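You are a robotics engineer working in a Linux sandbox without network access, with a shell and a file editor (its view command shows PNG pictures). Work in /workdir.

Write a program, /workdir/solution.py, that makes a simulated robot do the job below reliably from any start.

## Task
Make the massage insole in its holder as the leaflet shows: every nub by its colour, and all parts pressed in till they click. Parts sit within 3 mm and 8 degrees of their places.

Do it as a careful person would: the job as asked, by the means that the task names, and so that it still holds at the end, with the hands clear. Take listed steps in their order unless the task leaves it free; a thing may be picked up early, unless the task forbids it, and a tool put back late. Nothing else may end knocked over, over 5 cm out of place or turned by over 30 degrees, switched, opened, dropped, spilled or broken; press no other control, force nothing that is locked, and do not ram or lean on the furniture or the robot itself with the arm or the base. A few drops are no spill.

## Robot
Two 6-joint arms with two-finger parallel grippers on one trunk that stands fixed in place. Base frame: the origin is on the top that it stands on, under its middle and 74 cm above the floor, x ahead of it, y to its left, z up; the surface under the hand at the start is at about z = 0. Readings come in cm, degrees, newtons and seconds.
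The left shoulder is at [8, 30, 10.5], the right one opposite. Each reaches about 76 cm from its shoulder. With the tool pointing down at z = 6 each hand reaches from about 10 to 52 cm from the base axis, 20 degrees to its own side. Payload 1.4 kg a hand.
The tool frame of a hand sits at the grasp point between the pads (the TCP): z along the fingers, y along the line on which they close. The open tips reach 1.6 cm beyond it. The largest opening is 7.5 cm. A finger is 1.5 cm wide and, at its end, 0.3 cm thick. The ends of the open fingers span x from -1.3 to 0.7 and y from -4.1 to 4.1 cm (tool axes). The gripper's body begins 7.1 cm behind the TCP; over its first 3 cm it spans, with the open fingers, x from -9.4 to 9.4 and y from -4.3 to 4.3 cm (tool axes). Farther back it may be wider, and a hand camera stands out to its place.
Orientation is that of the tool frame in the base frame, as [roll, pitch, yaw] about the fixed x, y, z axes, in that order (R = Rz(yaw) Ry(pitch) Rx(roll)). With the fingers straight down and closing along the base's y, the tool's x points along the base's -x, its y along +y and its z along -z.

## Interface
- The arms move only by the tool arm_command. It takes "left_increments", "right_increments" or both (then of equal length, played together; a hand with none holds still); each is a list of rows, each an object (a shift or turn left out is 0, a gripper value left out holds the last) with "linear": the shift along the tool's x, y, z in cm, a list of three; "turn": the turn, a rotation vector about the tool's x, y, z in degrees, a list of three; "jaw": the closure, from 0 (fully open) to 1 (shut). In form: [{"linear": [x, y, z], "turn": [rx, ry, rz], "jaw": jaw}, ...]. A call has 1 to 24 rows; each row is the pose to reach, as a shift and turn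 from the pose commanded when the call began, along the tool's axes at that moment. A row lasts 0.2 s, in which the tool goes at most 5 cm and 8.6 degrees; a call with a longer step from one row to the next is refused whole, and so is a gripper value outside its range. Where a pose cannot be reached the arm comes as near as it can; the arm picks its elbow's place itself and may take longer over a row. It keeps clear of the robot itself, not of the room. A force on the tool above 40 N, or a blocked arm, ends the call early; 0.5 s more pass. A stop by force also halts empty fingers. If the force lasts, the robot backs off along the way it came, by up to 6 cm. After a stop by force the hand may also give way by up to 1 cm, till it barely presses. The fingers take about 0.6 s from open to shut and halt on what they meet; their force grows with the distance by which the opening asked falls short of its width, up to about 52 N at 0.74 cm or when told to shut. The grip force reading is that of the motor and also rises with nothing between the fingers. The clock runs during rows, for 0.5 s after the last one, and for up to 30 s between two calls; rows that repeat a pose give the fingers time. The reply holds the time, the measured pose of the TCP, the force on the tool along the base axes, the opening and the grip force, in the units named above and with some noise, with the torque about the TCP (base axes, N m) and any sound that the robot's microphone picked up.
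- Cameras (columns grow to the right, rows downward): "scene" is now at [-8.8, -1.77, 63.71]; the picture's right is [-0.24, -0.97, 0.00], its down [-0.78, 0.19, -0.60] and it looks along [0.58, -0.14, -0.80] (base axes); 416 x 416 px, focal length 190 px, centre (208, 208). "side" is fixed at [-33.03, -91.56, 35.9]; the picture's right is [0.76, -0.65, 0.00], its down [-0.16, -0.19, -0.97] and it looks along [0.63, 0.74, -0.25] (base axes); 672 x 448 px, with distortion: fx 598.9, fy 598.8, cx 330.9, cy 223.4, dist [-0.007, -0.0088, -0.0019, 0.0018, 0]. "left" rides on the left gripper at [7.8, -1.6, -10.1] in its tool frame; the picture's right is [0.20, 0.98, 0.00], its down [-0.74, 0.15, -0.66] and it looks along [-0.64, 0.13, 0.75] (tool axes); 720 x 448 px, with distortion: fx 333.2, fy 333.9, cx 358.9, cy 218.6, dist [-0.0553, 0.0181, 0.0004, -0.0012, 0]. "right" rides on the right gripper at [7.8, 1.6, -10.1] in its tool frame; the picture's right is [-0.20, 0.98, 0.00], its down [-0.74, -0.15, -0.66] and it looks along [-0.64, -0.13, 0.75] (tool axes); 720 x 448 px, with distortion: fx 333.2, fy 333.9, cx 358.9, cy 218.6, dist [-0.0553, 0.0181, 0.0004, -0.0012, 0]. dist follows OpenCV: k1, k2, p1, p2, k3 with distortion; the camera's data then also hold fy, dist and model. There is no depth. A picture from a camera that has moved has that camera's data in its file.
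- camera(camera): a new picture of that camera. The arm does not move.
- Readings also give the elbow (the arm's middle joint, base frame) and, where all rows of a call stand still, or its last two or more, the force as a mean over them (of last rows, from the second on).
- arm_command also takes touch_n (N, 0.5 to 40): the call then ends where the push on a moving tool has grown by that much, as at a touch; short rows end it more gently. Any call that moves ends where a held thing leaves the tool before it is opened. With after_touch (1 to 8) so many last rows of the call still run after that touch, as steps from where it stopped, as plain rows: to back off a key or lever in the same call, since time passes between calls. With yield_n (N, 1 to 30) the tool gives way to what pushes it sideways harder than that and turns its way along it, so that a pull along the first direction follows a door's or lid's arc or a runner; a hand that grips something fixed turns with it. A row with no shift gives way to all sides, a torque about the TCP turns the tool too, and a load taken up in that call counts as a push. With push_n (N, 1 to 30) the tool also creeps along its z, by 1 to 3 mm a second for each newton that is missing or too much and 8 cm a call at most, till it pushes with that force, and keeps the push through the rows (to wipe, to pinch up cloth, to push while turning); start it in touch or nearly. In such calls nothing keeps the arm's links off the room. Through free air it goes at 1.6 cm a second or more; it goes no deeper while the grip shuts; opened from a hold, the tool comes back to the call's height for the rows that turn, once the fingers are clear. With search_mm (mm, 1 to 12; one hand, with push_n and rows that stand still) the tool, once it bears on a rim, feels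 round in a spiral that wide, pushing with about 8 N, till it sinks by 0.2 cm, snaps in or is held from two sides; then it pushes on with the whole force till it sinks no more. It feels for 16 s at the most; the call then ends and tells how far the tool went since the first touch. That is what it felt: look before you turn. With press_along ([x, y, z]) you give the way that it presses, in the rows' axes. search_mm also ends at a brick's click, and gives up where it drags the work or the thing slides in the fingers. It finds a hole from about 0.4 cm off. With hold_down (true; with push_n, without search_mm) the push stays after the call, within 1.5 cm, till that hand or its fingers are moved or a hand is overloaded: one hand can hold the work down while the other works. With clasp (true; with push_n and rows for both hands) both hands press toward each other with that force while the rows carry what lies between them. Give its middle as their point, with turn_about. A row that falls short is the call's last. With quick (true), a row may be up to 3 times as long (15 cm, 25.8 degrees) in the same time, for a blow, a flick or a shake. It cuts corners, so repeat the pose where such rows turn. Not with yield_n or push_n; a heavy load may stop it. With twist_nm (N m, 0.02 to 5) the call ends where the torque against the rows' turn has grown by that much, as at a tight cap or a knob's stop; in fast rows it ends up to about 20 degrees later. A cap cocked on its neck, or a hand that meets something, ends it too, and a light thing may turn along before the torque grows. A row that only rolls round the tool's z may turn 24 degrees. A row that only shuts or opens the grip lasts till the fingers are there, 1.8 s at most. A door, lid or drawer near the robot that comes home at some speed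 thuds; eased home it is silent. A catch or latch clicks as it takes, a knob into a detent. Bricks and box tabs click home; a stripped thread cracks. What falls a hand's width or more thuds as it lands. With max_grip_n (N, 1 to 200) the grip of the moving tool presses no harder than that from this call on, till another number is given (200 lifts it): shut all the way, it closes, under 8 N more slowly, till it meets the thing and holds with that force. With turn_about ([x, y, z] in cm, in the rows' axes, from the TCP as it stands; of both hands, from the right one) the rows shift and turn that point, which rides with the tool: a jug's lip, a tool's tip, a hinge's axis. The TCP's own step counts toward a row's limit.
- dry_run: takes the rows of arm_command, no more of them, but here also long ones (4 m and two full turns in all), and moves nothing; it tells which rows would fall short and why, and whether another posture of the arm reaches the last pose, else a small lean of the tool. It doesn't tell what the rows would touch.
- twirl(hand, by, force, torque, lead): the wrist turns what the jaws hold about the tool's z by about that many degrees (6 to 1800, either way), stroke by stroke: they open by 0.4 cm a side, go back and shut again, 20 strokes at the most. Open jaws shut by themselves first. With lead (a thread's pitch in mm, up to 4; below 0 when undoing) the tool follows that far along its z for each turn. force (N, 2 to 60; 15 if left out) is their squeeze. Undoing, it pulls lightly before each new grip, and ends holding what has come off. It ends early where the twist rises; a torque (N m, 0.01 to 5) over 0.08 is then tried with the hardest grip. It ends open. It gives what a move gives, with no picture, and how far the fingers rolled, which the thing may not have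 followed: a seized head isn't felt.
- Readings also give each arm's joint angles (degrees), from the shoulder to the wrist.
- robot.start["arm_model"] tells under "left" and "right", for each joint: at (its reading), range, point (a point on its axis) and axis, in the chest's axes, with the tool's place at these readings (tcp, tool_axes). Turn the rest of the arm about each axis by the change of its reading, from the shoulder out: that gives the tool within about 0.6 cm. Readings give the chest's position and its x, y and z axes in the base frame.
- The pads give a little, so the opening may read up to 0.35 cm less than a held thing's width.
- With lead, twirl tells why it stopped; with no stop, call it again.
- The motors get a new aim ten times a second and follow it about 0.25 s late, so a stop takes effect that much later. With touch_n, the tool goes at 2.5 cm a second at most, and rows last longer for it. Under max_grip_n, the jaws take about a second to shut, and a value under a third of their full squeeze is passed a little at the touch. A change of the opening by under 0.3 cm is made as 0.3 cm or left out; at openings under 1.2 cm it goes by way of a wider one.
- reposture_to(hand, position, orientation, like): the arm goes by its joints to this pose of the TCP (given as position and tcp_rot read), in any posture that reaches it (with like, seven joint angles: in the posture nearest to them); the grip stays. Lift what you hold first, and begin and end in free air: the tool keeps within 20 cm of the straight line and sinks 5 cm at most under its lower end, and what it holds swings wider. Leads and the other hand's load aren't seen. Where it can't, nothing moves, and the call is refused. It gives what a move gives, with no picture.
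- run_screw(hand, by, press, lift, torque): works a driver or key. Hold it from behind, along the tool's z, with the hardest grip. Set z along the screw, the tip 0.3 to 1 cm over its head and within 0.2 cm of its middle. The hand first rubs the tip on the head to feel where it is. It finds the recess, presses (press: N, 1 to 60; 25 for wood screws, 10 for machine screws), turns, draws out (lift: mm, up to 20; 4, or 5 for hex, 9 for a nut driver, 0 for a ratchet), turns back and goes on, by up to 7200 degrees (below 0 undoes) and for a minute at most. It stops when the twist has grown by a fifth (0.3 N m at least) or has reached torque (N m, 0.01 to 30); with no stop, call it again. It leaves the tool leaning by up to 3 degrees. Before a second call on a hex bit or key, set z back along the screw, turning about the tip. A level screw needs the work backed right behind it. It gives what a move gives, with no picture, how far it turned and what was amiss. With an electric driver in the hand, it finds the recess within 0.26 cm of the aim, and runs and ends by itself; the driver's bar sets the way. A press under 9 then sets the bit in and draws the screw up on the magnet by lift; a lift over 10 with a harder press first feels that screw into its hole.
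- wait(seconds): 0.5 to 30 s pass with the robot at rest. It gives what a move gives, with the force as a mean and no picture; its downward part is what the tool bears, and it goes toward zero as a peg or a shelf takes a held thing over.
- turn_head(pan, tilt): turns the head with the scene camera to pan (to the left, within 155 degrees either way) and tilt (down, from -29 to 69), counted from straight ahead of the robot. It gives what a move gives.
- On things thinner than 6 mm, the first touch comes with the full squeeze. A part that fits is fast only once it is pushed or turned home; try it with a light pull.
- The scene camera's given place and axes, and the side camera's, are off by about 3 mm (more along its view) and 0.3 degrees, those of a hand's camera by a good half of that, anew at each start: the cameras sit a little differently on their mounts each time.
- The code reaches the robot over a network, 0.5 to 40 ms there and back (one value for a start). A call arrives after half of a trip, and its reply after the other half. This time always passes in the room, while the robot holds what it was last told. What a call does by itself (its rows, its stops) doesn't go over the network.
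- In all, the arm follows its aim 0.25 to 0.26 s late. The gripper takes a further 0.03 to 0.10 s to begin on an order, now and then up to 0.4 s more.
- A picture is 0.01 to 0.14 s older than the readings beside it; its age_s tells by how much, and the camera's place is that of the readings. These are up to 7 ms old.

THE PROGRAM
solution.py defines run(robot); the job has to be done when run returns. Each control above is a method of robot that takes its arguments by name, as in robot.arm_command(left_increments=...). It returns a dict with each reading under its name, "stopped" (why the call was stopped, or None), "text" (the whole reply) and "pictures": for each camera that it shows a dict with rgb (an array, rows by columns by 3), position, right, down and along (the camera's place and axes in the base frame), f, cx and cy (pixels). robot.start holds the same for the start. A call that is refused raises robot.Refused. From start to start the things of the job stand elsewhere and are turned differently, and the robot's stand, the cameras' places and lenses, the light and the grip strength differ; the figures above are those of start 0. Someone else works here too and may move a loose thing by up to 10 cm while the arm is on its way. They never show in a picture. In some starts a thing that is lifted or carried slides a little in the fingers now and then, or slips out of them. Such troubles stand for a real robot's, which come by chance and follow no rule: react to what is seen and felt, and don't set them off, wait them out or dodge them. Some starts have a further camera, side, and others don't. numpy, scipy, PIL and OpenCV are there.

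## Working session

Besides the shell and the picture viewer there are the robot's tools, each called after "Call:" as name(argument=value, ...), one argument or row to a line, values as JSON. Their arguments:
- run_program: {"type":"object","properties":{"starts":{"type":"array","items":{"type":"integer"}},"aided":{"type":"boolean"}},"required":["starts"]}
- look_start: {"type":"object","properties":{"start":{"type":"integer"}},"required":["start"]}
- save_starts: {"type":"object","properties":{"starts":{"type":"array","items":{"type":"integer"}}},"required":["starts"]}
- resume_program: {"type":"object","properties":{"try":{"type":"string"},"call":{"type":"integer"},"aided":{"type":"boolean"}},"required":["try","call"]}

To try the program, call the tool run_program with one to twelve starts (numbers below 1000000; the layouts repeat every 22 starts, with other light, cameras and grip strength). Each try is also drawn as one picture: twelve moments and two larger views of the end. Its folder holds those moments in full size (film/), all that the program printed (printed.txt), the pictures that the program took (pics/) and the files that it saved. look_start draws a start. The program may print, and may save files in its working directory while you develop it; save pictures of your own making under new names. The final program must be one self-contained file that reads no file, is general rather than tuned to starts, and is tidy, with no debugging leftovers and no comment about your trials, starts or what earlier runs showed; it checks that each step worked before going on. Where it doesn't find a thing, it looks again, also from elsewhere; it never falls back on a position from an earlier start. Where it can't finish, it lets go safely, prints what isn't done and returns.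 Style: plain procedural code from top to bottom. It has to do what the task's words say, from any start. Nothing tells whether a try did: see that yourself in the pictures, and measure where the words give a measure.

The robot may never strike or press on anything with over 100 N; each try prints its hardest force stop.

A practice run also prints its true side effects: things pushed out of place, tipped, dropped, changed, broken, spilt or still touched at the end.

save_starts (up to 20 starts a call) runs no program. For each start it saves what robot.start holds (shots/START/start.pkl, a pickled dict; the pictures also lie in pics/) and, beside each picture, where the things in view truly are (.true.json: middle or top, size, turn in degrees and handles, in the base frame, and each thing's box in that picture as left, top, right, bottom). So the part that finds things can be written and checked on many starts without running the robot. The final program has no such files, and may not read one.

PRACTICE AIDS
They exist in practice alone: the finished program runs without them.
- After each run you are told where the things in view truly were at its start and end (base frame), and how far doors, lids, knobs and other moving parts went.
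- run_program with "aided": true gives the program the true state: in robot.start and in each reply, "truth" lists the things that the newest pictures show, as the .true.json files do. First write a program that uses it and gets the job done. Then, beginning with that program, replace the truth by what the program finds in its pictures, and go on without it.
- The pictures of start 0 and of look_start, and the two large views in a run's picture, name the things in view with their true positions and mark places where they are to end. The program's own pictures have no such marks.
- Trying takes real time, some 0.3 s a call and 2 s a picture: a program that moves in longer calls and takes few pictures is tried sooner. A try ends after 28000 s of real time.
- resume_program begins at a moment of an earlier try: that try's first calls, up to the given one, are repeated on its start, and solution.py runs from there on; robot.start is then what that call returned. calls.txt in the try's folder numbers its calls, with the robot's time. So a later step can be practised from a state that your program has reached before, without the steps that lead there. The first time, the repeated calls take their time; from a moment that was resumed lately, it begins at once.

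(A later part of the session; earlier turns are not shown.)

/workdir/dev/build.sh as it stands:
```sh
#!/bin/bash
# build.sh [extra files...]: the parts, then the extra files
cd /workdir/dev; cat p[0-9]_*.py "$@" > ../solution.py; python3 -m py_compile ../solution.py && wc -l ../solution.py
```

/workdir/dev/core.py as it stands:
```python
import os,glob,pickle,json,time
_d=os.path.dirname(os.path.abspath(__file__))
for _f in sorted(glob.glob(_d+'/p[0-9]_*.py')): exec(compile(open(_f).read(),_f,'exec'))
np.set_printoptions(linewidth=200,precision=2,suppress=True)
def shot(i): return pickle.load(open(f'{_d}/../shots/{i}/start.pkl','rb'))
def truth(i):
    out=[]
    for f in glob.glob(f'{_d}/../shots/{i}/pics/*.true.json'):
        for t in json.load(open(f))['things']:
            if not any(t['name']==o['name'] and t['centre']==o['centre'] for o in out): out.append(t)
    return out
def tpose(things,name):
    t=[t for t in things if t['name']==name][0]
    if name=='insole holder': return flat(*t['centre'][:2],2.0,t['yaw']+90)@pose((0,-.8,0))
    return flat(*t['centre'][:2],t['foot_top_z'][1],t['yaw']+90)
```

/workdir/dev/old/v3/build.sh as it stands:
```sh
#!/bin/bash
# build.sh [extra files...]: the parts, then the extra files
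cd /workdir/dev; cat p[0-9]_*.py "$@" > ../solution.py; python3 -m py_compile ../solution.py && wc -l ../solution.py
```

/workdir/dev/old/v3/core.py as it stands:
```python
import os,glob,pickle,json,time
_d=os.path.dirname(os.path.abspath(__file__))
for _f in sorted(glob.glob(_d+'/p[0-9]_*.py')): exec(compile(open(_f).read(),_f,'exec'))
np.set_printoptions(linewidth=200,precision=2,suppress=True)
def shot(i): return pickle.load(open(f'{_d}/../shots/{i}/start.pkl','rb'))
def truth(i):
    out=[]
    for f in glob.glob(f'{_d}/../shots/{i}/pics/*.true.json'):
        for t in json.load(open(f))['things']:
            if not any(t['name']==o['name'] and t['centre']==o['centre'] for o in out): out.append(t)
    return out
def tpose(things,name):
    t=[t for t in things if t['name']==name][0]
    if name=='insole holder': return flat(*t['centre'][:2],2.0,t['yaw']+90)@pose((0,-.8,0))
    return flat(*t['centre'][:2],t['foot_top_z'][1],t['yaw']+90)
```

```bash
cd /workdir/dev; cat p3_arm.py p4_things.py
```

```text
# ---------------------------------------------------------------- the arms
# The joints trail their command by LAG, and truly stand off their readings by offsets that are learnt from pictures.

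class Trouble(Exception):
    """A step can't be done."""


class Lost(Exception):
    """A part is neither in the fingers nor where it was. The argument is a place near which it may lie."""


def read(arm, reply):
    tool = pose(reply[arm.name + '_position'])
    tool[:3, :3] = Rotation.from_euler('xyz', reply[arm.name + '_tcp_rot'], degrees=True).as_matrix()
    arm.joints, arm.gap, arm.reply = inverse(arm.side, tool), reply[arm.name + '_finger_gap'], reply
    for sound in re.findall('snap|click|pop', ' '.join(re.findall('heard.*', reply['text']))):
        arm.clicked = sound != 'pop'
    if arm.gap < 0.5 * arm.load or arm.load and 'left the tool' in (reply['stopped'] or ''):
        arm.aim, arm.synced, arm.load = arm.joints, False, 0
        raise Lost(hand(arm)[:3, 3])


def make_arm(robot, name):
    side = SIDES[name]
    mount = pose(np.multiply(CAMERA_PLACE, (1, side, 1)))
    mount[:3, :3] = Rotation.from_matrix(np.multiply(CAMERA_AXES, [[side, 1, 1], [1, side, side], [side, 1, 1]])).as_matrix()
    arm = SimpleNamespace(robot=robot, name=name, side=side, mount=mount, offsets=np.zeros(6), synced=False,
                          clicked=False, load=0, covariance=np.diag(np.square([0.2, 1.5, 1.5, 2.5, 2.0, 3.0])))
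    read(arm, robot.start)
    arm.aim, arm.home = arm.joints, raised(hand(arm), 2)
    return arm


def hand(arm):
    """The true pose of the tool, as far as it is known."""
    return forward(arm.side, arm.joints + arm.offsets)


def margin(arm, frame):
    """How far from its end the most strained joint stays at a pose."""
    joints = inverse(arm.side, frame) - arm.offsets
    return min(np.min(joints - JOINT_LOW), np.min(JOINT_HIGH - joints))


def bearing(arm, point):
    return np.degrees(np.arctan2(point[1] - 30 * arm.side, point[0] - 6))


def within_reach(arm, frame):
    """The pose, with the fingers leant away from the arm's base as far as it takes to reach it."""
    angle = np.radians(bearing(arm, frame[:3, 3]))
    leant = [nudged(frame, lean * np.array([0, 0, 0, np.sin(angle), -np.cos(angle), 0])) for lean in range(0, 40, 2)]
    return max(leant, key=lambda option: min(margin(arm, option), 2))


def viewpoint(arm, target, distance, yaw=None):
    """A pose from which the hand's camera sees the target above the fingertips."""
    yaw = bearing(arm, target) if yaw is None else yaw
    options = [hand_pose(target, yaw, tilt, apply(arm.mount, (0, -0.3 * distance, 0.95 * distance)))
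               for tilt in range(-10, 41, 5)]
    return max(options, key=lambda option: min(margin(arm, option), 3))


def lag(joints):
    return LAG + (0, np.clip((joints[1] - 30) / 100, 0, 0.4), 0, 0, 0, 0)


def send(arm, aims, jaw=None, **options):
    """Command the sets of joint angles in turn, with rows between them where they lie far apart."""
    steps = []
    for first, last in zip([arm.aim] + aims, aims):
        change = difference(forward(arm.side, last), forward(arm.side, first))
        count = int(max(np.linalg.norm(change[:3]) / 4.6, np.linalg.norm(change[3:]) / 8)) + 1
        steps += list(np.linspace(first, last, count + 1)[1:])
    for first in range(0, len(steps), 24):
        back, rows = np.linalg.inv(forward(arm.side, arm.aim)), []
        for arm.aim in steps[first:first + 24]:
            step = difference(back @ forward(arm.side, arm.aim), np.eye(4))
            rows.append({'linear': step[:3].tolist(), 'turn': step[3:].tolist()} | ({} if jaw is None else {'jaw': jaw}))
        reply = arm.robot.arm_command(**{arm.name + '_increments': rows}, **options)
        read(arm, reply)
        if reply['stopped'] or 'out of reach' in reply['text']:
            arm.aim, arm.synced = arm.joints, False
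            break
    return reply


def path(arm, start, goal, pace):
    """Poses from start to goal that swing round the arm's base, at most pace apart."""
    base = pose((6, 30 * arm.side, 0))
    first, last = (complex(*(frame - base)[:2, 3]) for frame in (start, goal))
    swing = np.degrees(np.angle(last / first))

    def swung(share):
        return base @ flat(0, 0, 0, swing * share) @ np.linalg.inv(base)

    change = difference(swung(-1) @ goal, start)
    length = np.hypot(np.linalg.norm(change[:3]), np.radians(swing) * max(abs(first), abs(last)))
    turn = np.linalg.norm(change[3:] + (0, 0, swing))
    count = int(max(length / pace, turn / 5.5)) + 1
    shares = np.arange(1, count + 1) / count
    if count > 2:
        shares = np.r_[shares[:-1], 1 - 0.35 / count, 1]
    return [swung(share) @ nudged(start, change * share) for share in shares]


def drive(arm, goal, jaw=None, pace=3.2, **options):
    """Go to a pose, each joint's command leading it by its lag."""
    joints, slack, aims = arm.joints, arm.aim - arm.joints, []
    for frame in path(arm, hand(arm), goal, pace):
        if margin(arm, frame) < 0:
            frame = within_reach(arm, frame)
        wanted = inverse(arm.side, frame) - arm.offsets
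        slack = np.clip(slack + 6 * (wanted - joints), -lag(wanted), lag(wanted))
        joints = wanted
        aims.append(wanted + slack)
    return send(arm, aims, jaw, **options)


def synchronise(arm):
    """A stop leaves the commanded pose unknown. In free air, command a known one."""
    if not arm.synced:
        aim = forward(arm.side, arm.aim)
        orientation = Rotation.from_matrix(aim[:3, :3]).as_euler('xyz', degrees=True)
        with suppress(arm.robot.Refused):
            read(arm, arm.robot.reposture_to(hand=arm.name, position=aim[:3, 3].tolist(),
                                             orientation=orientation.tolist(),
                                             like=arm.reply[arm.name + '_joint angles']))
            arm.synced = True


def travel(arm, goal, jaw=None, height=8.0):
    """Rise, cross over the work, and come down to a pose in free air. Tells whether the arm got there."""
    here = hand(arm)
    far = np.linalg.norm(difference(goal, here)[:2]) > 1.5 or not arm.synced
    stops = [raised(frame, height - frame[2, 3]) for frame in (here, goal) if far and frame[2, 3] < height - 1]
    for stop in stops + [goal]:
        for _ in range(3):
            if drive(arm, stop, jaw if stop is goal else None)['stopped']:
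                return False
            if np.abs(arm.aim - arm.joints).max() > 3:
                arm.aim, arm.synced = arm.joints, False
            if np.linalg.norm(difference(stop, hand(arm))[:3]) < 1.5:
                break
        else:
            return False
        if hand(arm)[2, 3] > height - 1.5:
            synchronise(arm)
    return True


def lower(arm, goal, point, tolerance):
    """Come down to a pose, anew till a point of the tool lies within tolerance of its place, along the tool's axes."""
    bias = np.zeros(3)
    for _ in range(4):
        drive(arm, pose(bias) @ goal, pace=0.8)
        miss = apply(goal, point) - apply(hand(arm), point)
        if np.all(np.abs(apply(np.linalg.inv(levelled(goal)), goal[:3, 3] + miss)) < tolerance):
            return True
        bias += 0.6 * miss
        drive(arm, raised(goal, 1.5))
        if miss[2] < -0.7:
            break
    return False


def wrist_step(arm, tip, target):
    """The turns of the shoulder and the wrist's joints that take a frame on the tool to a place and heading."""
    slopes = jacobian(arm.side, arm.joints + arm.offsets, tip[:3, 3])[np.ix_([0, 1, 2, 5], [1, 3, 4, 5])]
    return np.linalg.solve(slopes, difference(target, hand(arm) @ tip)[[0, 1, 2, 5]])


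def poise(arm, tip, target, height):
    """Hold a frame on the tool so that the shoulder alone would lower it by height onto the target.

    The wrist sticks and slips, so it always comes in from the same side, anew till it is there.
    """
    rise = jacobian(arm.side, arm.joints + arm.offsets, tip[:3, 3])[2, 1]
    lift = wrist_step(arm, tip, target)[0] + height / rise
    upper = arm.joints[:3] + (0, lift + np.clip(3 * lift, -1.2, 0.4), 0)
    aims = [np.r_[(arm.aim[:3] + upper) / 2, arm.joints[3:]], np.r_[upper, arm.joints[3:]]]
    for attempt in range(4):
        wrist = arm.joints[3:] + wrist_step(arm, tip, target)[1:] + 0.85 * LAG[3:]
        send(arm, aims + [np.r_[upper, wrist - run_up] for run_up in (1.2, 1.8, 1.8, 1.2, 0.6, 0.0)])
        short = wrist_step(arm, tip, target)
        say('poise short', short, 'height %.2f' % (-short[0] * rise))  #DBG
        if np.hypot(*short[1:3]) < 0.16 + 0.04 * attempt or not arm.synced:
            return
        aims = []


def leaning(arm, point, force):
    """How far the joints' commands must lead them to push a point of the tool straight down."""
    return -force * np.degrees(jacobian(arm.side, arm.joints + arm.offsets, point)[2]) / 100 / STIFFNESS


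def probe(arm, point, depth):
    """Lower a point of the tool by the shoulder alone, then push on lightly."""
    start = np.r_[arm.joints[0], arm.aim[1], arm.joints[2:]]
    landed = start.copy()
    landed[1] = arm.joints[1] + 0.75 - depth / jacobian(arm.side, arm.joints + arm.offsets, point)[2, 1]
    push = leaning(arm, point, 5)
    send(arm, list(np.linspace(start, landed, 4)) + [landed + share * push for share in (0.3, 0.65, 1)])


def press(arm, point, force):
    """Push a point of the tool straight down, and ease off again."""
    pushing = arm.joints + leaning(arm, point, force)
    send(arm, list(np.linspace(arm.aim, pushing, 7)[1:]) + [pushing] * 2)
    send(arm, list(np.linspace(arm.aim, arm.joints, 4)[1:]))


def jaw_for(gap):
    return float(np.clip(1 - gap / 7.5, 0, 1))


def set_jaw(arm, gap, **options):
    return send(arm, [arm.aim], jaw_for(gap), **options)


def let_go(arm, widening=0.8):
    arm.load = 0
    set_jaw(arm, arm.gap + widening)
    drive(arm, raised(hand(arm), 3), pace=1.0)


def calibrate_camera(arm):
    """Find how the camera sits on the hand from the outline of the wide open fingers."""
    view = make_view(arm.robot.camera(camera=arm.name)['pictures'][arm.name], arm.mount)
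    contours = [straight_edges(np.multiply(FINGER, (1, side, 1))[::side], [12, 12, 3, 4, 20][::side])
                for side in (1, -1)]
    found = fit(view, lambda eye: contours, np.eye(4), [0.2] * 6, 'black')
    if found.share > 0.65:
        arm.mount = np.linalg.inv(found.pose) @ arm.mount
    return found.share > 0.65


def hide(view, points, margin=4):
    """Mark the part of the picture that a convex thing covers."""
    hull = cv2.convexHull(project(view, points).astype(np.int32))
    cv2.fillConvexPoly(view.clear, hull, 0)
    cv2.polylines(view.clear, [hull], True, 0, 2 * margin)


def look(arm):
    view = make_view(arm.robot.camera(camera=arm.name)['pictures'][arm.name], hand(arm) @ arm.mount)
    finger = np.array(FINGER + FINGER_ROOT) - (0, (7.5 - arm.gap) / 2, 0)
    for side in (1, -1):
        hide(view, apply(hand(arm), finger * (1, side, 1)))
    view.clear[335:, 80:640] = 0
    return view


def learn(arm, found, z):
    """Learn the joint offsets from a thing that lies level at height z."""
    local = np.linalg.inv(hand(arm)) @ found.pose

    def misfit(offsets):
        frame = forward(arm.side, arm.joints + offsets) @ local
        return np.r_[frame[2, 3] - z, np.degrees([-frame[1, 2], frame[0, 2]])]

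    slopes = np.array([misfit(arm.offsets + 0.01 * unit) - misfit(arm.offsets) for unit in np.eye(6)]).T / 0.01
    arm.covariance = arm.covariance + np.eye(6) * 0.05 ** 2
    noise = 0.12 ** 2 * slopes @ slopes.T + 4 * found.covariance[2:5, 2:5] + np.diag([0.03, 0.1, 0.1]) ** 2
    gain = arm.covariance @ slopes.T @ np.linalg.inv(slopes @ arm.covariance @ slopes.T + noise)
    arm.offsets = arm.offsets - gain @ misfit(arm.offsets)
    arm.covariance = arm.covariance - gain @ slopes @ arm.covariance


# ---------------------------------------------------------------- keeping track of things
# Each arm remembers where it saw a thing, and from which joint angles, so that its own errors cancel.

def make_thing(name, z, shape, kind, search, least, **more):
    """A thing to look for. Unless it has fallen, it lies level at height z."""
    thing = SimpleNamespace(name=name, z=z, shape=shape, kind=kind, search=search, least=least, slides=0,
                            large=True, fallen=False, rough=None, seen={})
    vars(thing).update(more)
    return thing


def make_pad(name, colour, body):
    return make_thing(name, SOCKET_TOP, lambda eye: [silhouette(body, eye, 60)], colour,
                      lambda view, *area: find_pad(view, colour, body[:, :2].max(0), *area), 30, large=False)


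def where(arm, thing):
    if arm.name not in thing.seen:
        return thing.rough
    joints, local = thing.seen[arm.name]
    return forward(arm.side, joints + arm.offsets) @ local


def remember(arm, thing, frame):
    thing.seen[arm.name] = arm.joints, np.linalg.inv(hand(arm)) @ frame


def sight(work, arm, thing, view):
    """Find a thing in a picture: where it was, else round about. Tells whether it was found."""
    last, lean = where(arm, thing), 6 if thing.fallen else 3
    for radius, turn in ((0, 0), (4, 8), (18, 40))[arm.name not in thing.seen:3 if thing.search else 1]:
        guess, spread, reaches = last, [0.5, 0.5, 0.5, 1, 1, 1], (16, 8, 5, 3, 2, 2)
        if radius:
            guess = thing.search(view, last[:2, 3], radius, thing.z, yaw_of(last) + np.arange(-turn, turn + 1, 2))[1]
            spread, reaches = [1, 1, 1, lean, lean, 3], (22, 14, 10, 6, 4, 2, 2)
        if not thing.large:
            spread = np.r_[spread[:2], 0.25, 0.5, 0.5, spread[5]]
        elif not radius and np.abs(arm.joints - thing.seen[arm.name][0]).max() < 8:
            spread = [0.15, 0.15, 0.1, 0.3, 0.3, 0.3]
        masked = copy(view)
        masked.clear = view.clear.copy()
        for part in work.parts if thing is work.bed else []:
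            if part.seated:
                hide(masked, apply(guess @ part.seat, part.body), 6)
        found = fit(masked, thing.shape, guess, spread, thing.kind, reaches, thing.slides)
        least = thing.least if radius else min(thing.least, 25)
        if found.share > (0.6 if thing.fallen else 0.75) and found.count > least and (thing.fallen or slant_of(found.pose) < 10):
            if np.linalg.norm(difference(found.pose, last)[:2]) > 3:
                thing.seen = {}
                say('NOTE moved', thing.name, difference(found.pose, last)[:2])  #DBG
            remember(arm, thing, found.pose)
            if thing.large and not thing.fallen:
                learn(arm, found, thing.z)
            place = where(arm, thing)
            thing.rough = place if thing.fallen else flat(*place[:2, 3], thing.z, yaw_of(place))
            for socket in work.nubs if thing is work.board else []:
                work.nubs[socket] = colour_of(view, found.pose @ pose((*socket, 0))) or work.nubs[socket]
            return True
    return False


def survey(work, things):
    """Search the whole table for things with the head's camera. What is hidden keeps its last known place."""
    view = make_view(work.robot.camera(camera='scene')['pictures']['scene'])
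    for thing in things:
        score, place = thing.search(view, np.array([28.0, 0.0]), 48, thing.z, np.arange(-42, 43, 3))
        say('survey', thing.name, '%.2f' % score, place[:3, 3], '%.0f' % yaw_of(place))  #DBG
        thing.seen = {}
        if score > (0.3 if thing.large else 0.55) and place[0, 3] > 8:
            thing.rough = place


def bring(work, arm, goal, jaw=None, height=8.0):
    """Park the other arm and travel to a pose."""
    for other in work.arms:
        if other is not arm and np.linalg.norm(difference(other.home, hand(other))[:3]) > 3:
            travel(other, other.home, height=11)
    work.arm = arm
    if not (travel(arm, goal, jaw, height) or travel(arm, goal, jaw, height + 3)):
        raise Trouble(f'the {arm.name} arm is blocked')


def look_at(work, arm, target, distance, turn):
    bring(work, arm, viewpoint(arm, target, distance, bearing(arm, target) + turn), None if arm.load else 0.0, 11)
    return look(arm)


def locate(work, arm, thing):
    """Look for a thing from above, from more than one side, and with the head's camera if that fails."""
    for attempt, (distance, turn) in enumerate(((27, 0), (36, 30), (30, 0), (36, -30))):
        if attempt == 2:
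            travel(arm, arm.home, height=11)
            survey(work, [thing])
        if sight(work, arm, thing, look_at(work, arm, thing.rough[:3, 3], distance, turn)):
            return
    raise Trouble(f'the {thing.name} is not to be found') if thing.large else Lost(thing.rough[:3, 3])


def scan(work, part, place, distance, radius):
    """Search round a place for a loose part, from three sides. Gives the evidence for it and its pose."""
    arm, target, views = work.arm, np.r_[place[:2], max(place[2], 2)], []
    for turn in (40, -40, 0):
        views.append(look_at(work, arm, target, distance, turn))
    for thing in (work.bed, work.board):
        if arm.name in thing.seen and np.linalg.norm(thing.rough[:3, 3] - target) < 22:
            sight(work, arm, thing, views[-1])
    known = [apply(where(arm, work.board), (*socket, 0)) for socket in work.nubs]
    known += [apply(where(arm, work.bed), other.seat[:3, 3]) for other in work.parts
              if other.seated or other.colour == 'green' and part.nub]
    known = known * part.nub + [np.zeros(3)]
    frames = [fit_loose(views, part, spot, slant) for spot in find_spots(views, part, target, radius, known)
              for slant in (0, 90)[:1 + part.nub]]
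    scores = [evidence(views, part, frame, 4)
              * (np.linalg.norm((apply(frame, (0, 0, MIDDLE)) - known)[:, :2], axis=1).min() > 0.8) for frame in frames]
    say('scan', part.name, np.array(scores), apply(frames[np.argmax(scores)], (0, 0, MIDDLE)), 'slant %.0f heading %.0f' % (slant_of(frames[np.argmax(scores)]), heading_of(frames[np.argmax(scores)])))  #DBG
    return max(scores), frames[np.argmax(scores)]


def find_loose(work, part, place):
    """Find a part that has come loose near a place. A nub that lies ready on a ledge is placed by the footbed."""
    for distance, radius in ((27, 11), (38, 22)):
        frame = scan(work, part, np.r_[place[:2], 2], distance, radius)[1]
        score, frame = scan(work, part, apply(frame, (0, 0, MIDDLE)), 19, 2)
        if score > (0.3 if part.nub else 0.1):
            break
    else:
        raise Trouble(f'the {part.name} is lost')
    local = np.linalg.inv(where(work.arm, work.bed)) @ frame
    middle, part.loose = apply(local, (0, 0, MIDDLE)), True
    if np.linalg.norm(middle - LEDGES, axis=1).min() < 1.2 and slant_of(local) > 75 and abs(heading_of(local)) < 25:
        part.source = work.bed
        part.spot = flat(*middle[:2], LEDGES[0][2], heading_of(local)) @ pose((MIDDLE, 0, 0), (0, -90, 0))
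        return
    if slant_of(frame) < 35:
        frame = frame @ flat(0, 0, 0, -180 * round(yaw_of(local) / 180) if part.colour == 'orange' else -yaw_of(local))
        frame = levelled(frame) if slant_of(frame) < 9 else frame
    part.source = make_thing(part.name, frame[2, 3], lambda eye: part_contour(part, eye), part.colour, None, 8,
                             large=False, fallen=True, rough=frame)
    part.spot = np.eye(4)
    remember(work.arm, part.source, frame)
```

```bash
cd /workdir/dev; cat p5_grips.py p6_steps.py; cat tail.py ex10.py
```

```text
# ---------------------------------------------------------------- gripping
# A grip names the arm, the tool's pose in the part's frame (taking), the part's width between the fingers, and
# the pose that the part is to get in the footbed's frame (seat).

def grip_pose(seat, yaw, tilt):
    """The tool's pose with the fingertips round a seat and just clear of it."""
    return hand_pose(apply(flat(*seat, yaw), (0.01 * tilt - 0.52, 0, 0.24)), yaw, tilt, FINGER_CORNER)


def comfort(arm, tool):
    """How well a pose suits an arm: off the ends of its joints, elbow bent, clear of both arms' bases."""
    joints = inverse(arm.side, tool) - arm.offsets
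    camera = np.hypot(*(apply(tool, arm.mount[:3, 3])[:2] - (6, 30 * arm.side)))
    other = np.hypot(*(tool[:2, 3] - (6, -30 * arm.side)))
    return (min(margin(arm, tool), 5) + 0.15 * min(inverse(arm.side, raised(tool, 2))[2], 45) + min(camera - 13, 0)
            + min(other - 23, 0) - 0.01 * abs(joints[5]))


def crowding(work, tool, width):
    """How much closer than they should the fingers come to the seated parts. The pose is in the footbed's frame."""
    fingers = apply(tool, [(x, side * (width / 2 + 0.45), 0.7) for x in np.linspace(-1.3, 0.7, 6) for side in (1, -1)])
    gaps = [(np.linalg.norm((fingers - part.seat[:3, 3])[:, :2] / part.half_size, axis=1).min() - 1) * part.half_size[1]
            for part in work.parts if part.seated]
    return 0.5 - min(gaps + [0.5])


def ease_of_taking(work, arm, part, tool, width):
    if not part.loose:
        return comfort(arm, tool)
    blocked = sum(abs(tool[:3, 1] @ closing) > 0.85 for closing in part.blocked)
    return comfort(arm, tool) - 15 * crowding(work, np.linalg.inv(work.bed.rough) @ tool, width + 0.5) - 10 * blocked


def plan_upright(work, part, source, base):
    """Choose the arm and the grip for a part that stands at the pose source. Its seat lies in the frame base."""
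    best = None
    for arm in [work.arm] if part.loose or part.source.fallen else work.arms:
        for tilt in range(0, 37, 3):
            grips = [(grip_pose(part.grip_at, turn, tilt), width) for turn, width in zip(part.turns, part.widths)]
            taking = np.array([ease_of_taking(work, arm, part, source @ grip, width) for grip, width in grips])
            seating = np.array([comfort(arm, base @ part.seat @ grip) - 15 * crowding(work, part.seat @ grip, width)
                                for grip, width in grips])
            if not part.nub:
                taking = seating = np.minimum(taking, seating)
            score = min(taking.max(), seating.max()) + 0.1 * (taking.max() + seating.max()) - 0.08 * tilt
            if best is None or score > best.score:
                turn = part.turns[seating.argmax()] - part.turns[taking.argmax()]
                best = SimpleNamespace(score=score, arm=arm, way='upright', taking=grips[taking.argmax()][0],
                                       width=grips[taking.argmax()][1], seat=part.seat @ flat(0, 0, 0, turn))
                best.tilt = tilt  #DBG
    return best


def raking_pose(middle, heading):
    """A pose that takes a lying nub aslant from behind its head, so that it can be turned upright in the air."""
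    return hand_pose(middle, heading, RAKE, (0.25, 0, 1.35))


def plan_upending(work, part, source, base):
    """Choose the grip for a nub that lies ready on a ledge."""
    taking = np.linalg.inv(source) @ raking_pose(apply(source, (0, 0, MIDDLE)), heading_of(source))
    seats = [part.seat @ flat(0, 0, 0, turn) @ pose(turn=-6 * taking[:3, 1]) for turn in range(0, 360, 10)]
    seat = max(seats, key=lambda seat: comfort(work.arm, base @ seat @ taking) - 15 * crowding(work, seat @ taking, 1.2))
    return SimpleNamespace(arm=work.arm, way='upending', taking=taking, width=1.2, seat=seat)


def plan_shifting(work, part, source, base):
    """Choose the grip that brings a lying nub to a ledge, with its stem as near toward the toes as can be."""
    arm, best = work.arm, None
    ledge = max(LEDGES, key=lambda ledge: comfort(arm, base @ raking_pose(ledge, 0)))
    for turn, width, middle in ((0, 1.2, MIDDLE), (180, 1.2, MIDDLE), (90, 1.9, 0.25), (-90, 1.9, 0.25)):
        for tilt, heading in product((0, 10, 20), range(-105, 106, 15)):
            taking = hand_pose(apply(source, (0, 0, middle)), heading_of(source) + turn, tilt, (0.1, 0, 1.15))
            setting = hand_pose(ledge, heading + turn, tilt, (0.1, 0, 1.15))
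            score = (min(ease_of_taking(work, arm, part, taking, width), comfort(arm, base @ setting))
                     - 0.05 * (tilt + abs(heading)) - 6 * width)
            if best is None or score > best.score:
                best = SimpleNamespace(score=score, arm=arm, way='shifting', taking=np.linalg.inv(source) @ taking,
                                       width=width, seat=setting @ np.linalg.inv(taking) @ source)
    return best


def plan(work, part, source, base):
    """Choose how to take a part, by the way it stands or lies."""
    if slant_of(source) < 35:
        grip = plan_upright(work, part, source, base)
    elif not part.nub:
        raise Trouble(f'the {part.name} has turned over')
    elif part.source is work.bed:
        grip = plan_upending(work, part, source, base)
    else:
        grip = plan_shifting(work, part, source, base)
    say('plan', part.name, grip.way, grip.arm.name, 'score %.1f' % getattr(grip, 'score', 0), 'tilt', getattr(grip, 'tilt', '-'), 'joints', inverse(grip.arm.side, source @ grip.taking), inverse(grip.arm.side, base @ grip.seat @ grip.taking))  #DBG
    if min(margin(grip.arm, frame @ grip.taking) for frame in (source, base @ grip.seat)) < -3:
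        raise Trouble(f'no arm reaches both the {part.name} and its place')
    return grip


def next_socket(work, part):
    """The socket of the next nub of a part's colour."""
    sockets = [socket for colour in (part.colour, None) for socket in work.nubs if work.nubs[socket] == colour]
    if not sockets:
        raise Lost(work.board.rough[:3, 3])
    return sockets[0]


def reach_for(work, part):
    """Bring the open fingers round a part. Gives the grip."""
    source, base = part.source, work.holder if part is work.parts[0] else work.bed
    for _ in range(10):
        if source is work.board:
            socket = next_socket(work, part)
            part.spot = pose((*socket, 0))
        grip = plan(work, part, source.rough @ part.spot, base.rough)
        arm = grip.arm
        unseen = [thing for thing in (base, source) if arm.name not in thing.seen]
        if unseen:
            locate(work, arm, unseen[0])
            continue
        opening = grip.width + (1.4 if part.nub else 2.0)
        bring(work, arm, raised(where(arm, source) @ part.spot @ grip.taking, 2.3), jaw_for(opening))
        if not sight(work, arm, source, look(arm)):
            if not source.search:
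                break
            source.seen = {}
            continue
        goal = where(arm, source) @ part.spot @ grip.taking
        miss = difference(raised(goal, 2.3), hand(arm))
        if np.linalg.norm(miss[:3]) > 0.9 or np.linalg.norm(miss[3:]) > 6:
            continue
        if source is work.board and work.nubs[socket] != part.colour:
            continue
        if not lower(arm, goal, FINGER_CORNER, (0.25, 0.4, 0.16)):
            part.blocked.append(goal[:3, 1])
        elif part.loose or sight(work, arm, source, look(arm)):
            if source is work.board:
                del work.nubs[socket]
            return grip
        drive(arm, raised(goal, 2.3))
    raise Lost(apply(source.rough, part.spot[:3, 3]))


def take(work, part):
    """Pick a part up. Gives the grip, with the part's pose in the tool's frame as held."""
    grip = reach_for(work, part)
    arm, part.blocked = grip.arm, []
    place, relaxed = where(arm, part.source) @ part.spot, 0.3 * arm.aim + 0.7 * arm.joints
    for _ in range(3):
        if send(arm, [relaxed] * 4, 1.0, max_grip_n=part.squeeze)[arm.name + '_finger_force'] > 0.75 * part.squeeze:
            break
    if not 0.6 * grip.width < arm.gap < grip.width + 0.25:
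        let_go(arm, grip.width + 1.4 - arm.gap)
        raise Lost(place[:3, 3])
    grip.held = np.linalg.inv(hand(arm)) @ place
    say('held', grip.held[:3, 3], 'wanted', np.linalg.inv(grip.taking)[:3, 3])  #DBG
    grip.held[1, 3] -= apply(grip.held, part.grip_at)[1]
    grip.grasped, arm.load = grip.held, arm.gap
    drive(arm, raised(hand(arm), 3.5), pace=1.2)
    return grip


def look_in_hand(work, grip, part):
    """Take a picture, measure the held part in it and mask it out."""
    arm = grip.arm
    view = look(arm)
    local = copy(view)
    local.camera = arm.mount
    if part is work.parts[0]:
        squash = np.array([1, min(arm.gap / grip.width, 1), 1])
        fits = [fit(local, lambda eye: [rows * np.tile(squash, 2) for rows in footbed_contour()], grip.held,
                    [0.4, 0.2, 0.4, 2, 4, 2], 'bright', (reach, 12, 8, 5, 3, 2, 2)) for reach in (20, 45)]
    else:
        spread = [0.05, 0.03, 0.05, 0.3, 0.3, 0.3] if part.source is work.board else [0.1, 0.05, 0.1, 0.4, 0.4, 1]
        fits = [fit(local, lambda eye: part_contour(part, eye), grip.grasped, scale, part.colour, reaches)
                for scale, reaches in ((spread, (8, 5, 3, 2, 2)), ([0.15, 0.08, 0.15, 0.5, 1, 4], (18, 12, 8, 5, 3, 2, 2)))]
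    found = fits[int(fits[1].share > fits[0].share + 0.2)]
    if found.share > 0.6:
        if np.linalg.norm(difference(found.pose, grip.held)[:3]) > 0.2 or found is fits[1]: say('NOTE slid', found is fits[1], difference(found.pose, grip.held))  #DBG
        grip.held = found.pose
    else: say('NOTE lost in hand')  #DBG
    if part is work.parts[0]:
        cv2.fillPoly(view.clear, [project(local, apply(grip.held, part.body * (squash + 0.03))).astype(np.int32)], 0)
    else:
        hide(local, apply(grip.held, np.vstack([part.body, part.stem])), 7)
    return view


# ---------------------------------------------------------------- the steps

def carry_footbed(work, part):
    """Take the footbed, line it up over the holder and set it down between the pins."""
    grip = take(work, part)
    arm, holder = grip.arm, work.holder

    def goal():
        return where(arm, holder) @ part.seat @ np.linalg.inv(grip.held)

    aside = 8 if hand(arm)[1, 3] > goal()[1, 3] else -8
    bring(work, arm, pose((0, aside, 3.5)) @ goal(), height=7.5)
    sight(work, arm, holder, look_in_hand(work, grip, part))
    bring(work, arm, raised(goal(), 1.8), height=7.5)
    for _ in range(6):
        view = look_in_hand(work, grip, part)
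        rim = fit(view, lambda eye: [straight_edges(HOLDER_RIM, (60, 20, 60))], where(arm, holder),
                  [0.02, 0.2, 0.1, 0.2, 0.2, 0.5], 'any', (8, 5, 3, 2, 2))
        seat = (rim.pose if rim.share > 0.6 else where(arm, holder)) @ part.seat
        miss = difference(seat, hand(arm) @ grip.held)
        say('bed miss', miss)  #DBG
        if np.hypot(*miss[3:5]) > 2.5 or np.hypot(*miss[:2]) > 1:
            drive(arm, raised(hand(arm), 2))
            drive(arm, raised(goal(), 1.8), pace=1.2)
        elif np.hypot(*miss[:2]) > 0.12 or abs(miss[5]) > 0.5:
            poise(arm, grip.held, raised(seat, 0.9), 0.7)
        else:
            break
    drive(arm, raised(hand(arm), seat[2, 3] - (hand(arm) @ grip.held)[2, 3] - 0.1), pace=0.5)
    let_go(arm, 7.5)


def lay_footbed(work, part):
    """Lay the footbed into the holder, anew till it lies flat between the pins."""
    bed = work.bed
    for _ in range(4):
        try:
            carry_footbed(work, part)
            place = work.holder.rough[:3, 3]
        except Lost as lost:
            place = lost.args[0]
            say('NOTE lost at', place)  #DBG
        bed.z, bed.fallen, bed.seen = HOLDER_TOP + FOOTBED_THICKNESS, True, {}
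        bed.rough = flat(*place[:2], bed.z, yaw_of(work.holder.rough))
        locate(work, work.arm, bed)
        miss = apply(bed.rough, part.body) - apply(where(work.arm, work.holder) @ part.seat, part.body)
        say('bed lies', np.abs(miss).max(0))  #DBG
        if np.all(np.abs(miss) < (0.8, 0.8, 0.45)):
            bed.fallen, bed.rough = False, flat(*bed.rough[:2, 3], bed.z, yaw_of(bed.rough))
            return
    raise Trouble('the footbed does not lie in the holder')


def insert(work, grip, part):
    """Set a held part's stem into its hole, by light touches that are each checked in a picture."""
    arm, bed, failures = grip.arm, work.bed, 0
    for _ in range(3):
        joints = inverse(arm.side, where(arm, bed) @ grip.seat @ np.linalg.inv(grip.held))
        joints[1] += 2.3 / jacobian(arm.side, joints)[2, 1]
        bring(work, arm, forward(arm.side, joints))
        aside, lead = np.zeros(3), np.zeros(3)
        for touches in range(7):
            if not sight(work, arm, bed, look_in_hand(work, grip, part)):
                locate(work, arm, bed)
                break
            tip, hole = grip.held @ pose((0, 0, -STEM)), where(arm, bed) @ grip.seat
            miss = difference(hole, hand(arm) @ tip)
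            say('miss', part.name, touches, miss, 'in tool', miss[:3] @ hand(arm)[:3, :3], 'held', grip.held[:3, 3])  #DBG
            if miss[2] > 0.4 and np.hypot(*miss[:2]) < 0.45:
                return True
            if np.hypot(*wrist_step(arm, tip, hole)[1:3]) > 3 or touches == 6:
                break
            if touches:
                lead += np.clip(0.5 * (miss[:3] + aside), -0.12, 0.12) * (1, 1, 0)
                aside = apply(flat(0, 0, 0, 137 * failures), (0.06 * np.sqrt(failures), 0, 0))
                failures += 1
            poise(arm, tip, pose(aside + lead) @ hole, 0.55)
            probe(arm, tip[:3, 3], (hand(arm) @ tip - hole)[2, 3] + 0.1)
    return False


def set_down(work, grip, place):
    """Set a held part down at a pose in the footbed's frame, and let go."""
    arm, local = grip.arm, place @ np.linalg.inv(grip.held)
    bring(work, arm, raised(where(arm, work.bed) @ local, 2.3))
    sight(work, arm, work.bed, look(arm))
    lower(arm, where(arm, work.bed) @ local, FINGER_CORNER, (0.35, 0.35, 0.25))
    let_go(arm)


def press_on_top(work, part):
    """Press a part that stands in its hole with the shut fingertips. Tells whether it clicked."""
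    arm, tips = work.arm, (0, 0, 1.6)
    top = apply(part.seat, (0, 0, part.body[:, 2].max() + 0.15))
    for force in (22, 27):
        tilt, turn = max(product((0, 10, 20), range(-90, 91, 15)), key=lambda option: comfort(
            arm, work.bed.rough @ hand_pose(top, option[1], option[0], tips)) - 0.08 * option[0])
        local = hand_pose(top, turn, tilt, tips)
        bring(work, arm, raised(where(arm, work.bed) @ local, 2), 1.0)
        if not sight(work, arm, work.bed, look(arm)):
            locate(work, arm, work.bed)
            continue
        if lower(arm, raised(where(arm, work.bed) @ local, 0.3), tips, (0.2, 0.2, 0.25)):
            probe(arm, tips, 0.4)
            press(arm, tips, force)
        drive(arm, raised(hand(arm), 2.5))
        say('on top', force, arm.clicked)  #DBG
        if arm.clicked:
            return True
    return False


def stands_in_hole(work, part):
    frame = part.source.rough @ part.spot
    miss = difference(frame, where(work.arm, work.bed) @ part.seat)
    return np.all(np.abs(miss[:3]) < 0.45) and slant_of(frame) < 9


def try_to_seat(work, part):
    """Take a part to its hole and press it in. Tells whether it clicked; if not, it lies near the hand."""
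    if part.loose and stands_in_hole(work, part):
        return work.arm.clicked or press_on_top(work, part)
    grip = take(work, part)
    arm = grip.arm
    arm.clicked = False
    if grip.way == 'shifting':
        set_down(work, grip, grip.seat)
        return False
    if not insert(work, grip, part):
        set_down(work, grip, raised(grip.seat, STEM))
        return False
    press(arm, grip.held[:3, 3], 23 if grip.way == 'upright' else 4)
    let_go(arm)
    say('pressed', part.name, arm.clicked)  #DBG
    return arm.clicked or press_on_top(work, part)


def install(work, part):
    """Seat a part. If it gets lost on the way or does not click, find it and go on from where it lies."""
    say('INSTALL', part.name)  #DBG
    for arm in work.arms:
        arm.clicked = False
    for _ in range(9):
        try:
            if try_to_seat(work, part):
                part.seated = True
                return
            place = hand(work.arm)[:3, 3]
        except Lost as lost:
            place = lost.args[0]
            say('NOTE lost at', place)  #DBG
        find_loose(work, part, place)
    raise Trouble(f'the {part.name} does not click in')


def make_part(name, colour, source, seat, body, stem, turns, widths, **more):
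    """A part, with the turns at which the fingers can take it and its width at each."""
    part = SimpleNamespace(name=name, colour=colour, source=source, seat=pose(seat), body=body, stem=stem,
                           half_size=body[:, :2].max(0), turns=turns, widths=np.broadcast_to(widths, len(turns)),
                           nub=False, grip_at=(0, 0, 0), squeeze=35, spot=np.eye(4), loose=False, seated=False,
                           blocked=[])
    vars(part).update(more)
    return part


def make_work(robot):
    """The arms, the things to look for, and the parts in the order in which they go in."""
    arms = [make_arm(robot, name) for name in SIDES]
    work = SimpleNamespace(robot=robot, arms=arms, arm=arms[0], nubs=dict.fromkeys(SOCKETS))
    work.holder = make_thing('holder', HOLDER_TOP, lambda eye: [footbed_outline(168) * (0.99, 0.985, 1, 1, 1, 1)],
                             'line', lambda view, *area: find_outline(view, 'line', *area), 30)
    work.bed = make_thing('footbed', RAIL_TOP + FOOTBED_THICKNESS, lambda eye: footbed_contour(), 'bright',
                          lambda view, *area: find_outline(view, 'bright', *area), 50)
    work.board = make_thing('nub board', SOCKET_TOP, lambda eye: board_contour(eye, work.nubs), 'any', find_board, 40,
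                            slides=2)
    heel, arch, around = turned(HEEL), turned(ARCH, ARCH_STRETCH), np.arange(-135, 136, 15)
    work.pads = [make_pad('heel cushion', 'green', heel), make_pad('arch support', 'orange', arch)]
    nubs = [make_part(colour + ' nub', colour, work.board, (*hole, 0), turned(NUB), turned(NUB_STEM), around, 1.2,
                      nub=True) for hole, colour in zip(NUB_HOLES, 4 * ['black'] + 3 * ['blue'] + 3 * ['yellow'])]
    work.parts = [make_part('footbed', 'bright', work.bed, (0, 0, FOOTBED_THICKNESS), footbed_outline(60)[:, :3], None,
                            [WAIST_YAW], 6.3, grip_at=(*WAIST, -FOOTBED_THICKNESS), squeeze=20),
                  nubs[0],
                  make_part('heel cushion', 'green', work.pads[0], (*HEEL_HOLE, 0), heel, turned(HEEL_STEM), around, 4),
                  make_part('arch support', 'orange', work.pads[1], (*ARCH_SLOT, 0), arch, turned(ARCH_STEM, 4),
                            [-90, 0, 90], [4.8, 2.6, 4.8]),
                  *nubs[1:]]
    return work


def prepare(work):
    """Check the hands' cameras, and find out roughly where everything is."""
    for arm in work.arms:
        synchronise(arm)
        calibrate_camera(arm)
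    missing = [work.holder, work.bed, work.board]
    survey(work, missing)
    for pan in (0, 25, -25):
        missing = [thing for thing in missing if thing.rough is None]
        if missing:
            work.robot.turn_head(pan=pan, tilt=55)
            survey(work, missing)
    for thing in missing:
        if thing.rough is None:
            raise Trouble(f'the {thing.name} is not to be seen')
    for pad in work.pads:
        pad.rough = work.bed.rough
    survey(work, work.pads)


def withdraw(arm):
    """Put down what the hand may still hold, and take it clear of the work."""
    if arm.load:
        with suppress(Lost):
            drive(arm, raised(hand(arm), 2 - hand(arm)[2, 3]), pace=0.5, touch_n=12)
        let_go(arm)
    travel(arm, arm.home, height=11)


def run(robot):
    work = make_work(robot)
    pending = list(work.parts)
    try:
        prepare(work)
        lay_footbed(work, pending[0])
        del pending[0]
        while pending:
            install(work, pending[0])
            del pending[0]
    except (Trouble, robot.Refused) as trouble:
        print(f'Stopped: {trouble}. Not done:', ', '.join(part.name for part in pending))
        say('NOTE stopped', trouble)  #DBG
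    for arm in work.arms:
        with suppress(robot.Refused):
            withdraw(arm)


# ================================================================ development logging
import pickle as _pickle, time as _time, sys
np.set_printoptions(linewidth=200, precision=2, suppress=True)
_log = open('log.txt', 'w', buffering=1)
_count = [0]
def say(*a):
    print(*a, file=_log)
_send, _fit, _look, _learn = send, fit, look, learn
_calls = [0]
def send(arm, aims, jaw=None, **options):
    r = _send(arm, aims, jaw, **options)
    t = r['text']
    extra = [l for l in t.split('\n') if not l.startswith(('left_', 'right_', 'chest', 'head', 'time', 'truth', 'left joints allow', 'right joints allow'))]
    say('  send t=%.1f' % r['time'], arm.name, len(aims), jaw if jaw is None else round(jaw, 2), options or '', 'at', hand(arm)[:3, 3], 'slack', arm.aim - arm.joints, 'F', r[arm.name + '_contact_force'], 'gap', arm.gap, r[arm.name + '_finger_force'], r['stopped'] or '', ' | '.join(extra)[:400])
    return r
def look(arm):
    v = _look(arm)
    _count[0] += 1
    v.index = _count[0]
    _pickle.dump(dict(rgb=v.rgb.astype(np.uint8), camera=v.camera, clear=np.packbits(v.clear), focal=v.focal, centre=v.centre, dist=v.dist, hand=hand(arm), gap=arm.gap, name=arm.name, joints=arm.joints, offsets=arm.offsets), open('v%03d.pkl' % v.index, 'wb'))
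    say('LOOK', v.index, arm.name)
    return v
def fit(view, shape, guess, spread, kind, *a, **k):
    r = _fit(view, shape, guess, spread, kind, *a, **k)
    if sys._getframe(1).f_code.co_name == '<listcomp>' and sys._getframe(2).f_code.co_name == 'fit_loose' or sys._getframe(1).f_code.co_name == 'fit_loose': return r
    say('  fit', getattr(view, 'index', '-'), kind, 'n', r.count, 'share %.2f' % r.share, 'at', r.pose[:3, 3], 'yaw %.1f slant %.1f' % (yaw_of(r.pose), slant_of(r.pose)), 'moved', difference(r.pose, guess), 'sd', np.sqrt(np.diag(r.covariance)))
    if hasattr(view, 'index'):
        c = np.vstack(shape(apply(np.linalg.inv(r.pose), view.camera[:3, 3])))
        px = project(view, apply(r.pose, c[:, :3]))
        _pickle.dump(px[in_sight(view, px)], open('v%03d.fits' % view.index, 'ab'))
    return r
def learn(arm, found, z):
    local = np.linalg.inv(hand(arm)) @ found.pose
    _learn(arm, found, z); p = hand(arm) @ local
    say('  learn', arm.name, arm.offsets, 'left over z %.2f slant %.2f' % (p[2, 3] - z, slant_of(p)))
_run = run
def run(robot):
    try:
        _run(robot)
    except Exception:
        import traceback; say(traceback.format_exc()); print(traceback.format_exc()[-200:])


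# staged drops
_insert, _dropped, _rng = insert, set(), [None]
_WHICH = range(1, 13)
def insert(work, grip, part):
    k = [p is part for p in work.parts].index(True)
    arm, robot = grip.arm, work.robot
    if _rng[0] is None: _rng[0] = np.random.default_rng(int(abs(robot.start['left_position'][0]) * 100) + 1)
    rng = _rng[0]
    if k in _dropped or k not in _WHICH:
        return _insert(work, grip, part)
    _dropped.add(k)
    goal = where(arm, work.bed) @ grip.seat @ np.linalg.inv(grip.held)
    arm.load = 0
    mode = rng.choice(['hover', 'transit', 'low'], p=[.3, .5, .2])
    if mode == 'transit':
        drive(arm, raised(hand(arm), 8 - hand(arm)[2, 3]))
        frames = path(arm, hand(arm), raised(goal, 8 - goal[2, 3]), 3.2)
        cut = int(rng.integers(1, len(frames) - 1))
        back, rows = np.linalg.inv(forward(arm.side, arm.aim)), []
        for i, f in enumerate(frames[:cut + 2]):
            arm.aim = inverse(arm.side, f) - arm.offsets
            step = difference(back @ forward(arm.side, arm.aim), np.eye(4))
            rows.append({'linear': step[:3].tolist(), 'turn': step[3:].tolist()} | ({'jaw': jaw_for(arm.gap + .45)} if i >= cut else {}))
        read(arm, robot.arm_command(**{arm.name + '_increments': rows}))
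    else:
        bring(work, arm, pose((*rng.normal(0, .2, 2), 2.3 if mode == 'hover' else 1.3)) @ goal)
        set_jaw(arm, arm.gap + .45)
    say('NOTE staged', mode)
    arm.aim, arm.synced = arm.joints, False
    raise Lost(hand(arm)[:3, 3])
```

```bash
cd /workdir/dev; ls; cat d3.py; cat show.py; ls /workdir; ls /workdir/tries 2>/dev/null | tail -30
```

```text
a3.py
a4.py
a5.py
aik.py
build.sh
c1.py
cam.py
core.py
d1.py
d2.py
d3.py
d4.py
ed.py
ex1.py
ex10.py
ex2.py
ex3.py
ex4.py
ex5.py
ex6.py
ex7.py
ex8.py
ex9.py
f1.py
f2.py
f3.py
f4.py
fit0.py
fits.pkl
footba.pkl
footmean.npy
footmodel.npz
h1.py
k2.py
k3.py
k4.py
kin.py
l1.py
l2.py
lf.py
lf2.py
lib0.py
loose.py
m1.py
m2.py
m3.py
m4.py
m5.py
m6.py
model2.pkl
models.pkl
mont.py
n1.py
n2.py
o1.py
obs.pkl
old
p0_head.py
p1_geom.py
p2_vision.py
p3_arm.py
p4_things.py
p5_grips.py
p6_steps.py
plot.py
q1.py
q2.py
q3.py
q4.py
q5.py
r1.py
r2.py
s1.py
s2.py
seated.pkl
show.py
sum.py
t1.py
tail.py
from show import *
exec(open('loose.py').read())
work=make_work(SimpleNamespace(start=shot(0))) if False else None
def mk(name):
    c={'heel':'green','arch':'orange'}.get(name.split()[0],name.split()[0])
    body=turned(HEEL) if c=='green' else turned(ARCH,ARCH_STRETCH) if c=='orange' else turned(NUB)
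    prof=[(0.27,0),(0.27,-0.55),(0.17,-0.7)]
    stem=turned(prof) if 'nub' in name else turned([(0.6,0),(0.6,-.55),(.5,-.7)]) if c=='green' else turned([(0.38,0),(0.38,-.7)],4)
    return SimpleNamespace(name=name,colour=c,body=body,stem=stem,half_size=body[:,:2].max(0))
ims=[]
for run in sorted(glob.glob('/workdir/runs/020*'))[int(sys.argv[1]):][:1]:
    R=pickle.load(open(run+'/drops2.pkl','rb')); old=[]
    for r in R:
        part=mk(r['name']); views=[load(run,i) for i,_ in r['views']]
        taken=[apply(r['board'],(*s,.55)) for s in r['nubs']]+[apply(r['bed'],(*HEEL_HOLE,0))]
        t0=time.time()
        spots=find_spots(views,part,r['at'],12,(taken if 'nub' in part.name else [])+old)
        fr_=[fit_loose(views,part,s,sl) for s in spots for sl in ((0,90) if 'nub' in part.name else (0,))]
        tk=(taken if 'nub' in part.name else [])+old+[np.zeros(3)]
        res=[(evidence(views,part,f,4)*(np.linalg.norm((apply(f,(0,0,.55))-tk)[:,:2],axis=1).min()>.8),f,'') for f in fr_]; k=int(np.argmax([x[0] for x in res])); sc,fr,sh=res[k]
        t=r['true']; mid=apply(fr,(0,0,(part.body[:,2].max()-.7)/2))
        print(run[-6:],r['name'][:6],'k',k,'scores',np.array([x[0] for x in res]),sh,'err',mid-t['centre'],'slant %.0f/%d'%(slant_of(fr),t['tilt']),'head %.0f yaw %.0f/%d'%(np.degrees(np.arctan2(fr[1,2],fr[0,2])),yaw_of(fr),t['yaw']),'z %.2f'%apply(fr,(0,0,.55))[2],'%.1fs'%(time.time()-t0))
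        old.append(apply(fr,(0,0,.55)) if np.linalg.norm(mid-t['centre'])<1 else np.array(t['centre']))
        for v,(i,_) in list(zip(views,r['views']))[1:]:
            c=np.clip(project(v,np.array(t['centre'])).astype(int),(50,40),(670,408)); im=draw(run,i,1.5,(c[0]-50,c[1]-40,c[0]+50,c[1]+40),False)
            for p in project(v,apply(fr,part_contour(part,apply(np.linalg.inv(fr),v.camera[:3,3]))[0][:,:3])): cv2.circle(im,tuple((((p-(c-(50,40))+.5)*1.5-.5)*16).astype(int).tolist()),10,(0,0,255),-1,cv2.LINE_AA,4)
            ims.append(im)
montage(ims,'/workdir/tmp/a%s.png'%sys.argv[1],9)
import sys,os
from core import *
from mont import montage
def load(run,i):
    d=pickle.load(open(f'{run}/v{i:03d}.pkl','rb')); rgb=d['rgb'].astype(np.float32)
    v=SimpleNamespace(**d); v.rgb=rgb; v.grey=rgb.mean(2); v.soft=cv2.GaussianBlur(np.log(rgb+10),(0,0),1.0); v.clear=np.unpackbits(d['clear']).reshape(rgb.shape[:2]); return v
def draw(run,i,zoom=1,crop=None,marks=True):
    v=load(run,i); im=v.rgb.astype(np.uint8)[:,:,::-1].copy()
    g=min(2.0,150/np.percentile(im,90)); im=np.clip(im*max(g,1),0,255).astype(np.uint8)
    x0,y0,x1,y1=crop or (0,0,im.shape[1],im.shape[0])
    im=cv2.resize(im[y0:y1,x0:x1],None,fx=zoom,fy=zoom,interpolation=cv2.INTER_CUBIC)
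    f=f'{run}/v{i:03d}.fits'; k=0
    if marks and os.path.exists(f):
        f=open(f,'rb')
        while True:
            try: px=pickle.load(f)
            except EOFError: break
            for p in px: cv2.circle(im,tuple((((p-(x0,y0)+.5)*zoom-.5)*16).astype(int).tolist()),12,[(0,0,255),(0,255,0),(255,0,255),(255,255,0)][k%4],-1,cv2.LINE_AA,4)
            k+=1
    cv2.putText(im,str(i),(5,im.shape[0]-8),0,0.7,(0,255,255),2); return im
if __name__=='__main__':
    # show.py run cols zoom crop|- idx...
    run=sorted(glob.glob(f'/workdir/runs/{sys.argv[1]}*'))[-1]; crop=None if sys.argv[4]=='-' else (240,60,480,260) if sys.argv[4]=='tip' else tuple(map(int,sys.argv[4].split(',')))
    montage([draw(run,int(i.rstrip('n')),float(sys.argv[3]),crop,not i.endswith('n')) for i in sys.argv[5:]],'/workdir/tmp/a.png',int(sys.argv[2]))
__pycache__
dev
pics
runs
shots
solution.py
start0
tmp
```

```bash
cd /workdir/dev; ./build.sh tail.py; mkdir -p old/v4; cp p[0-9]_*.py old/v4/
```

```text
1365 ../solution.py
```

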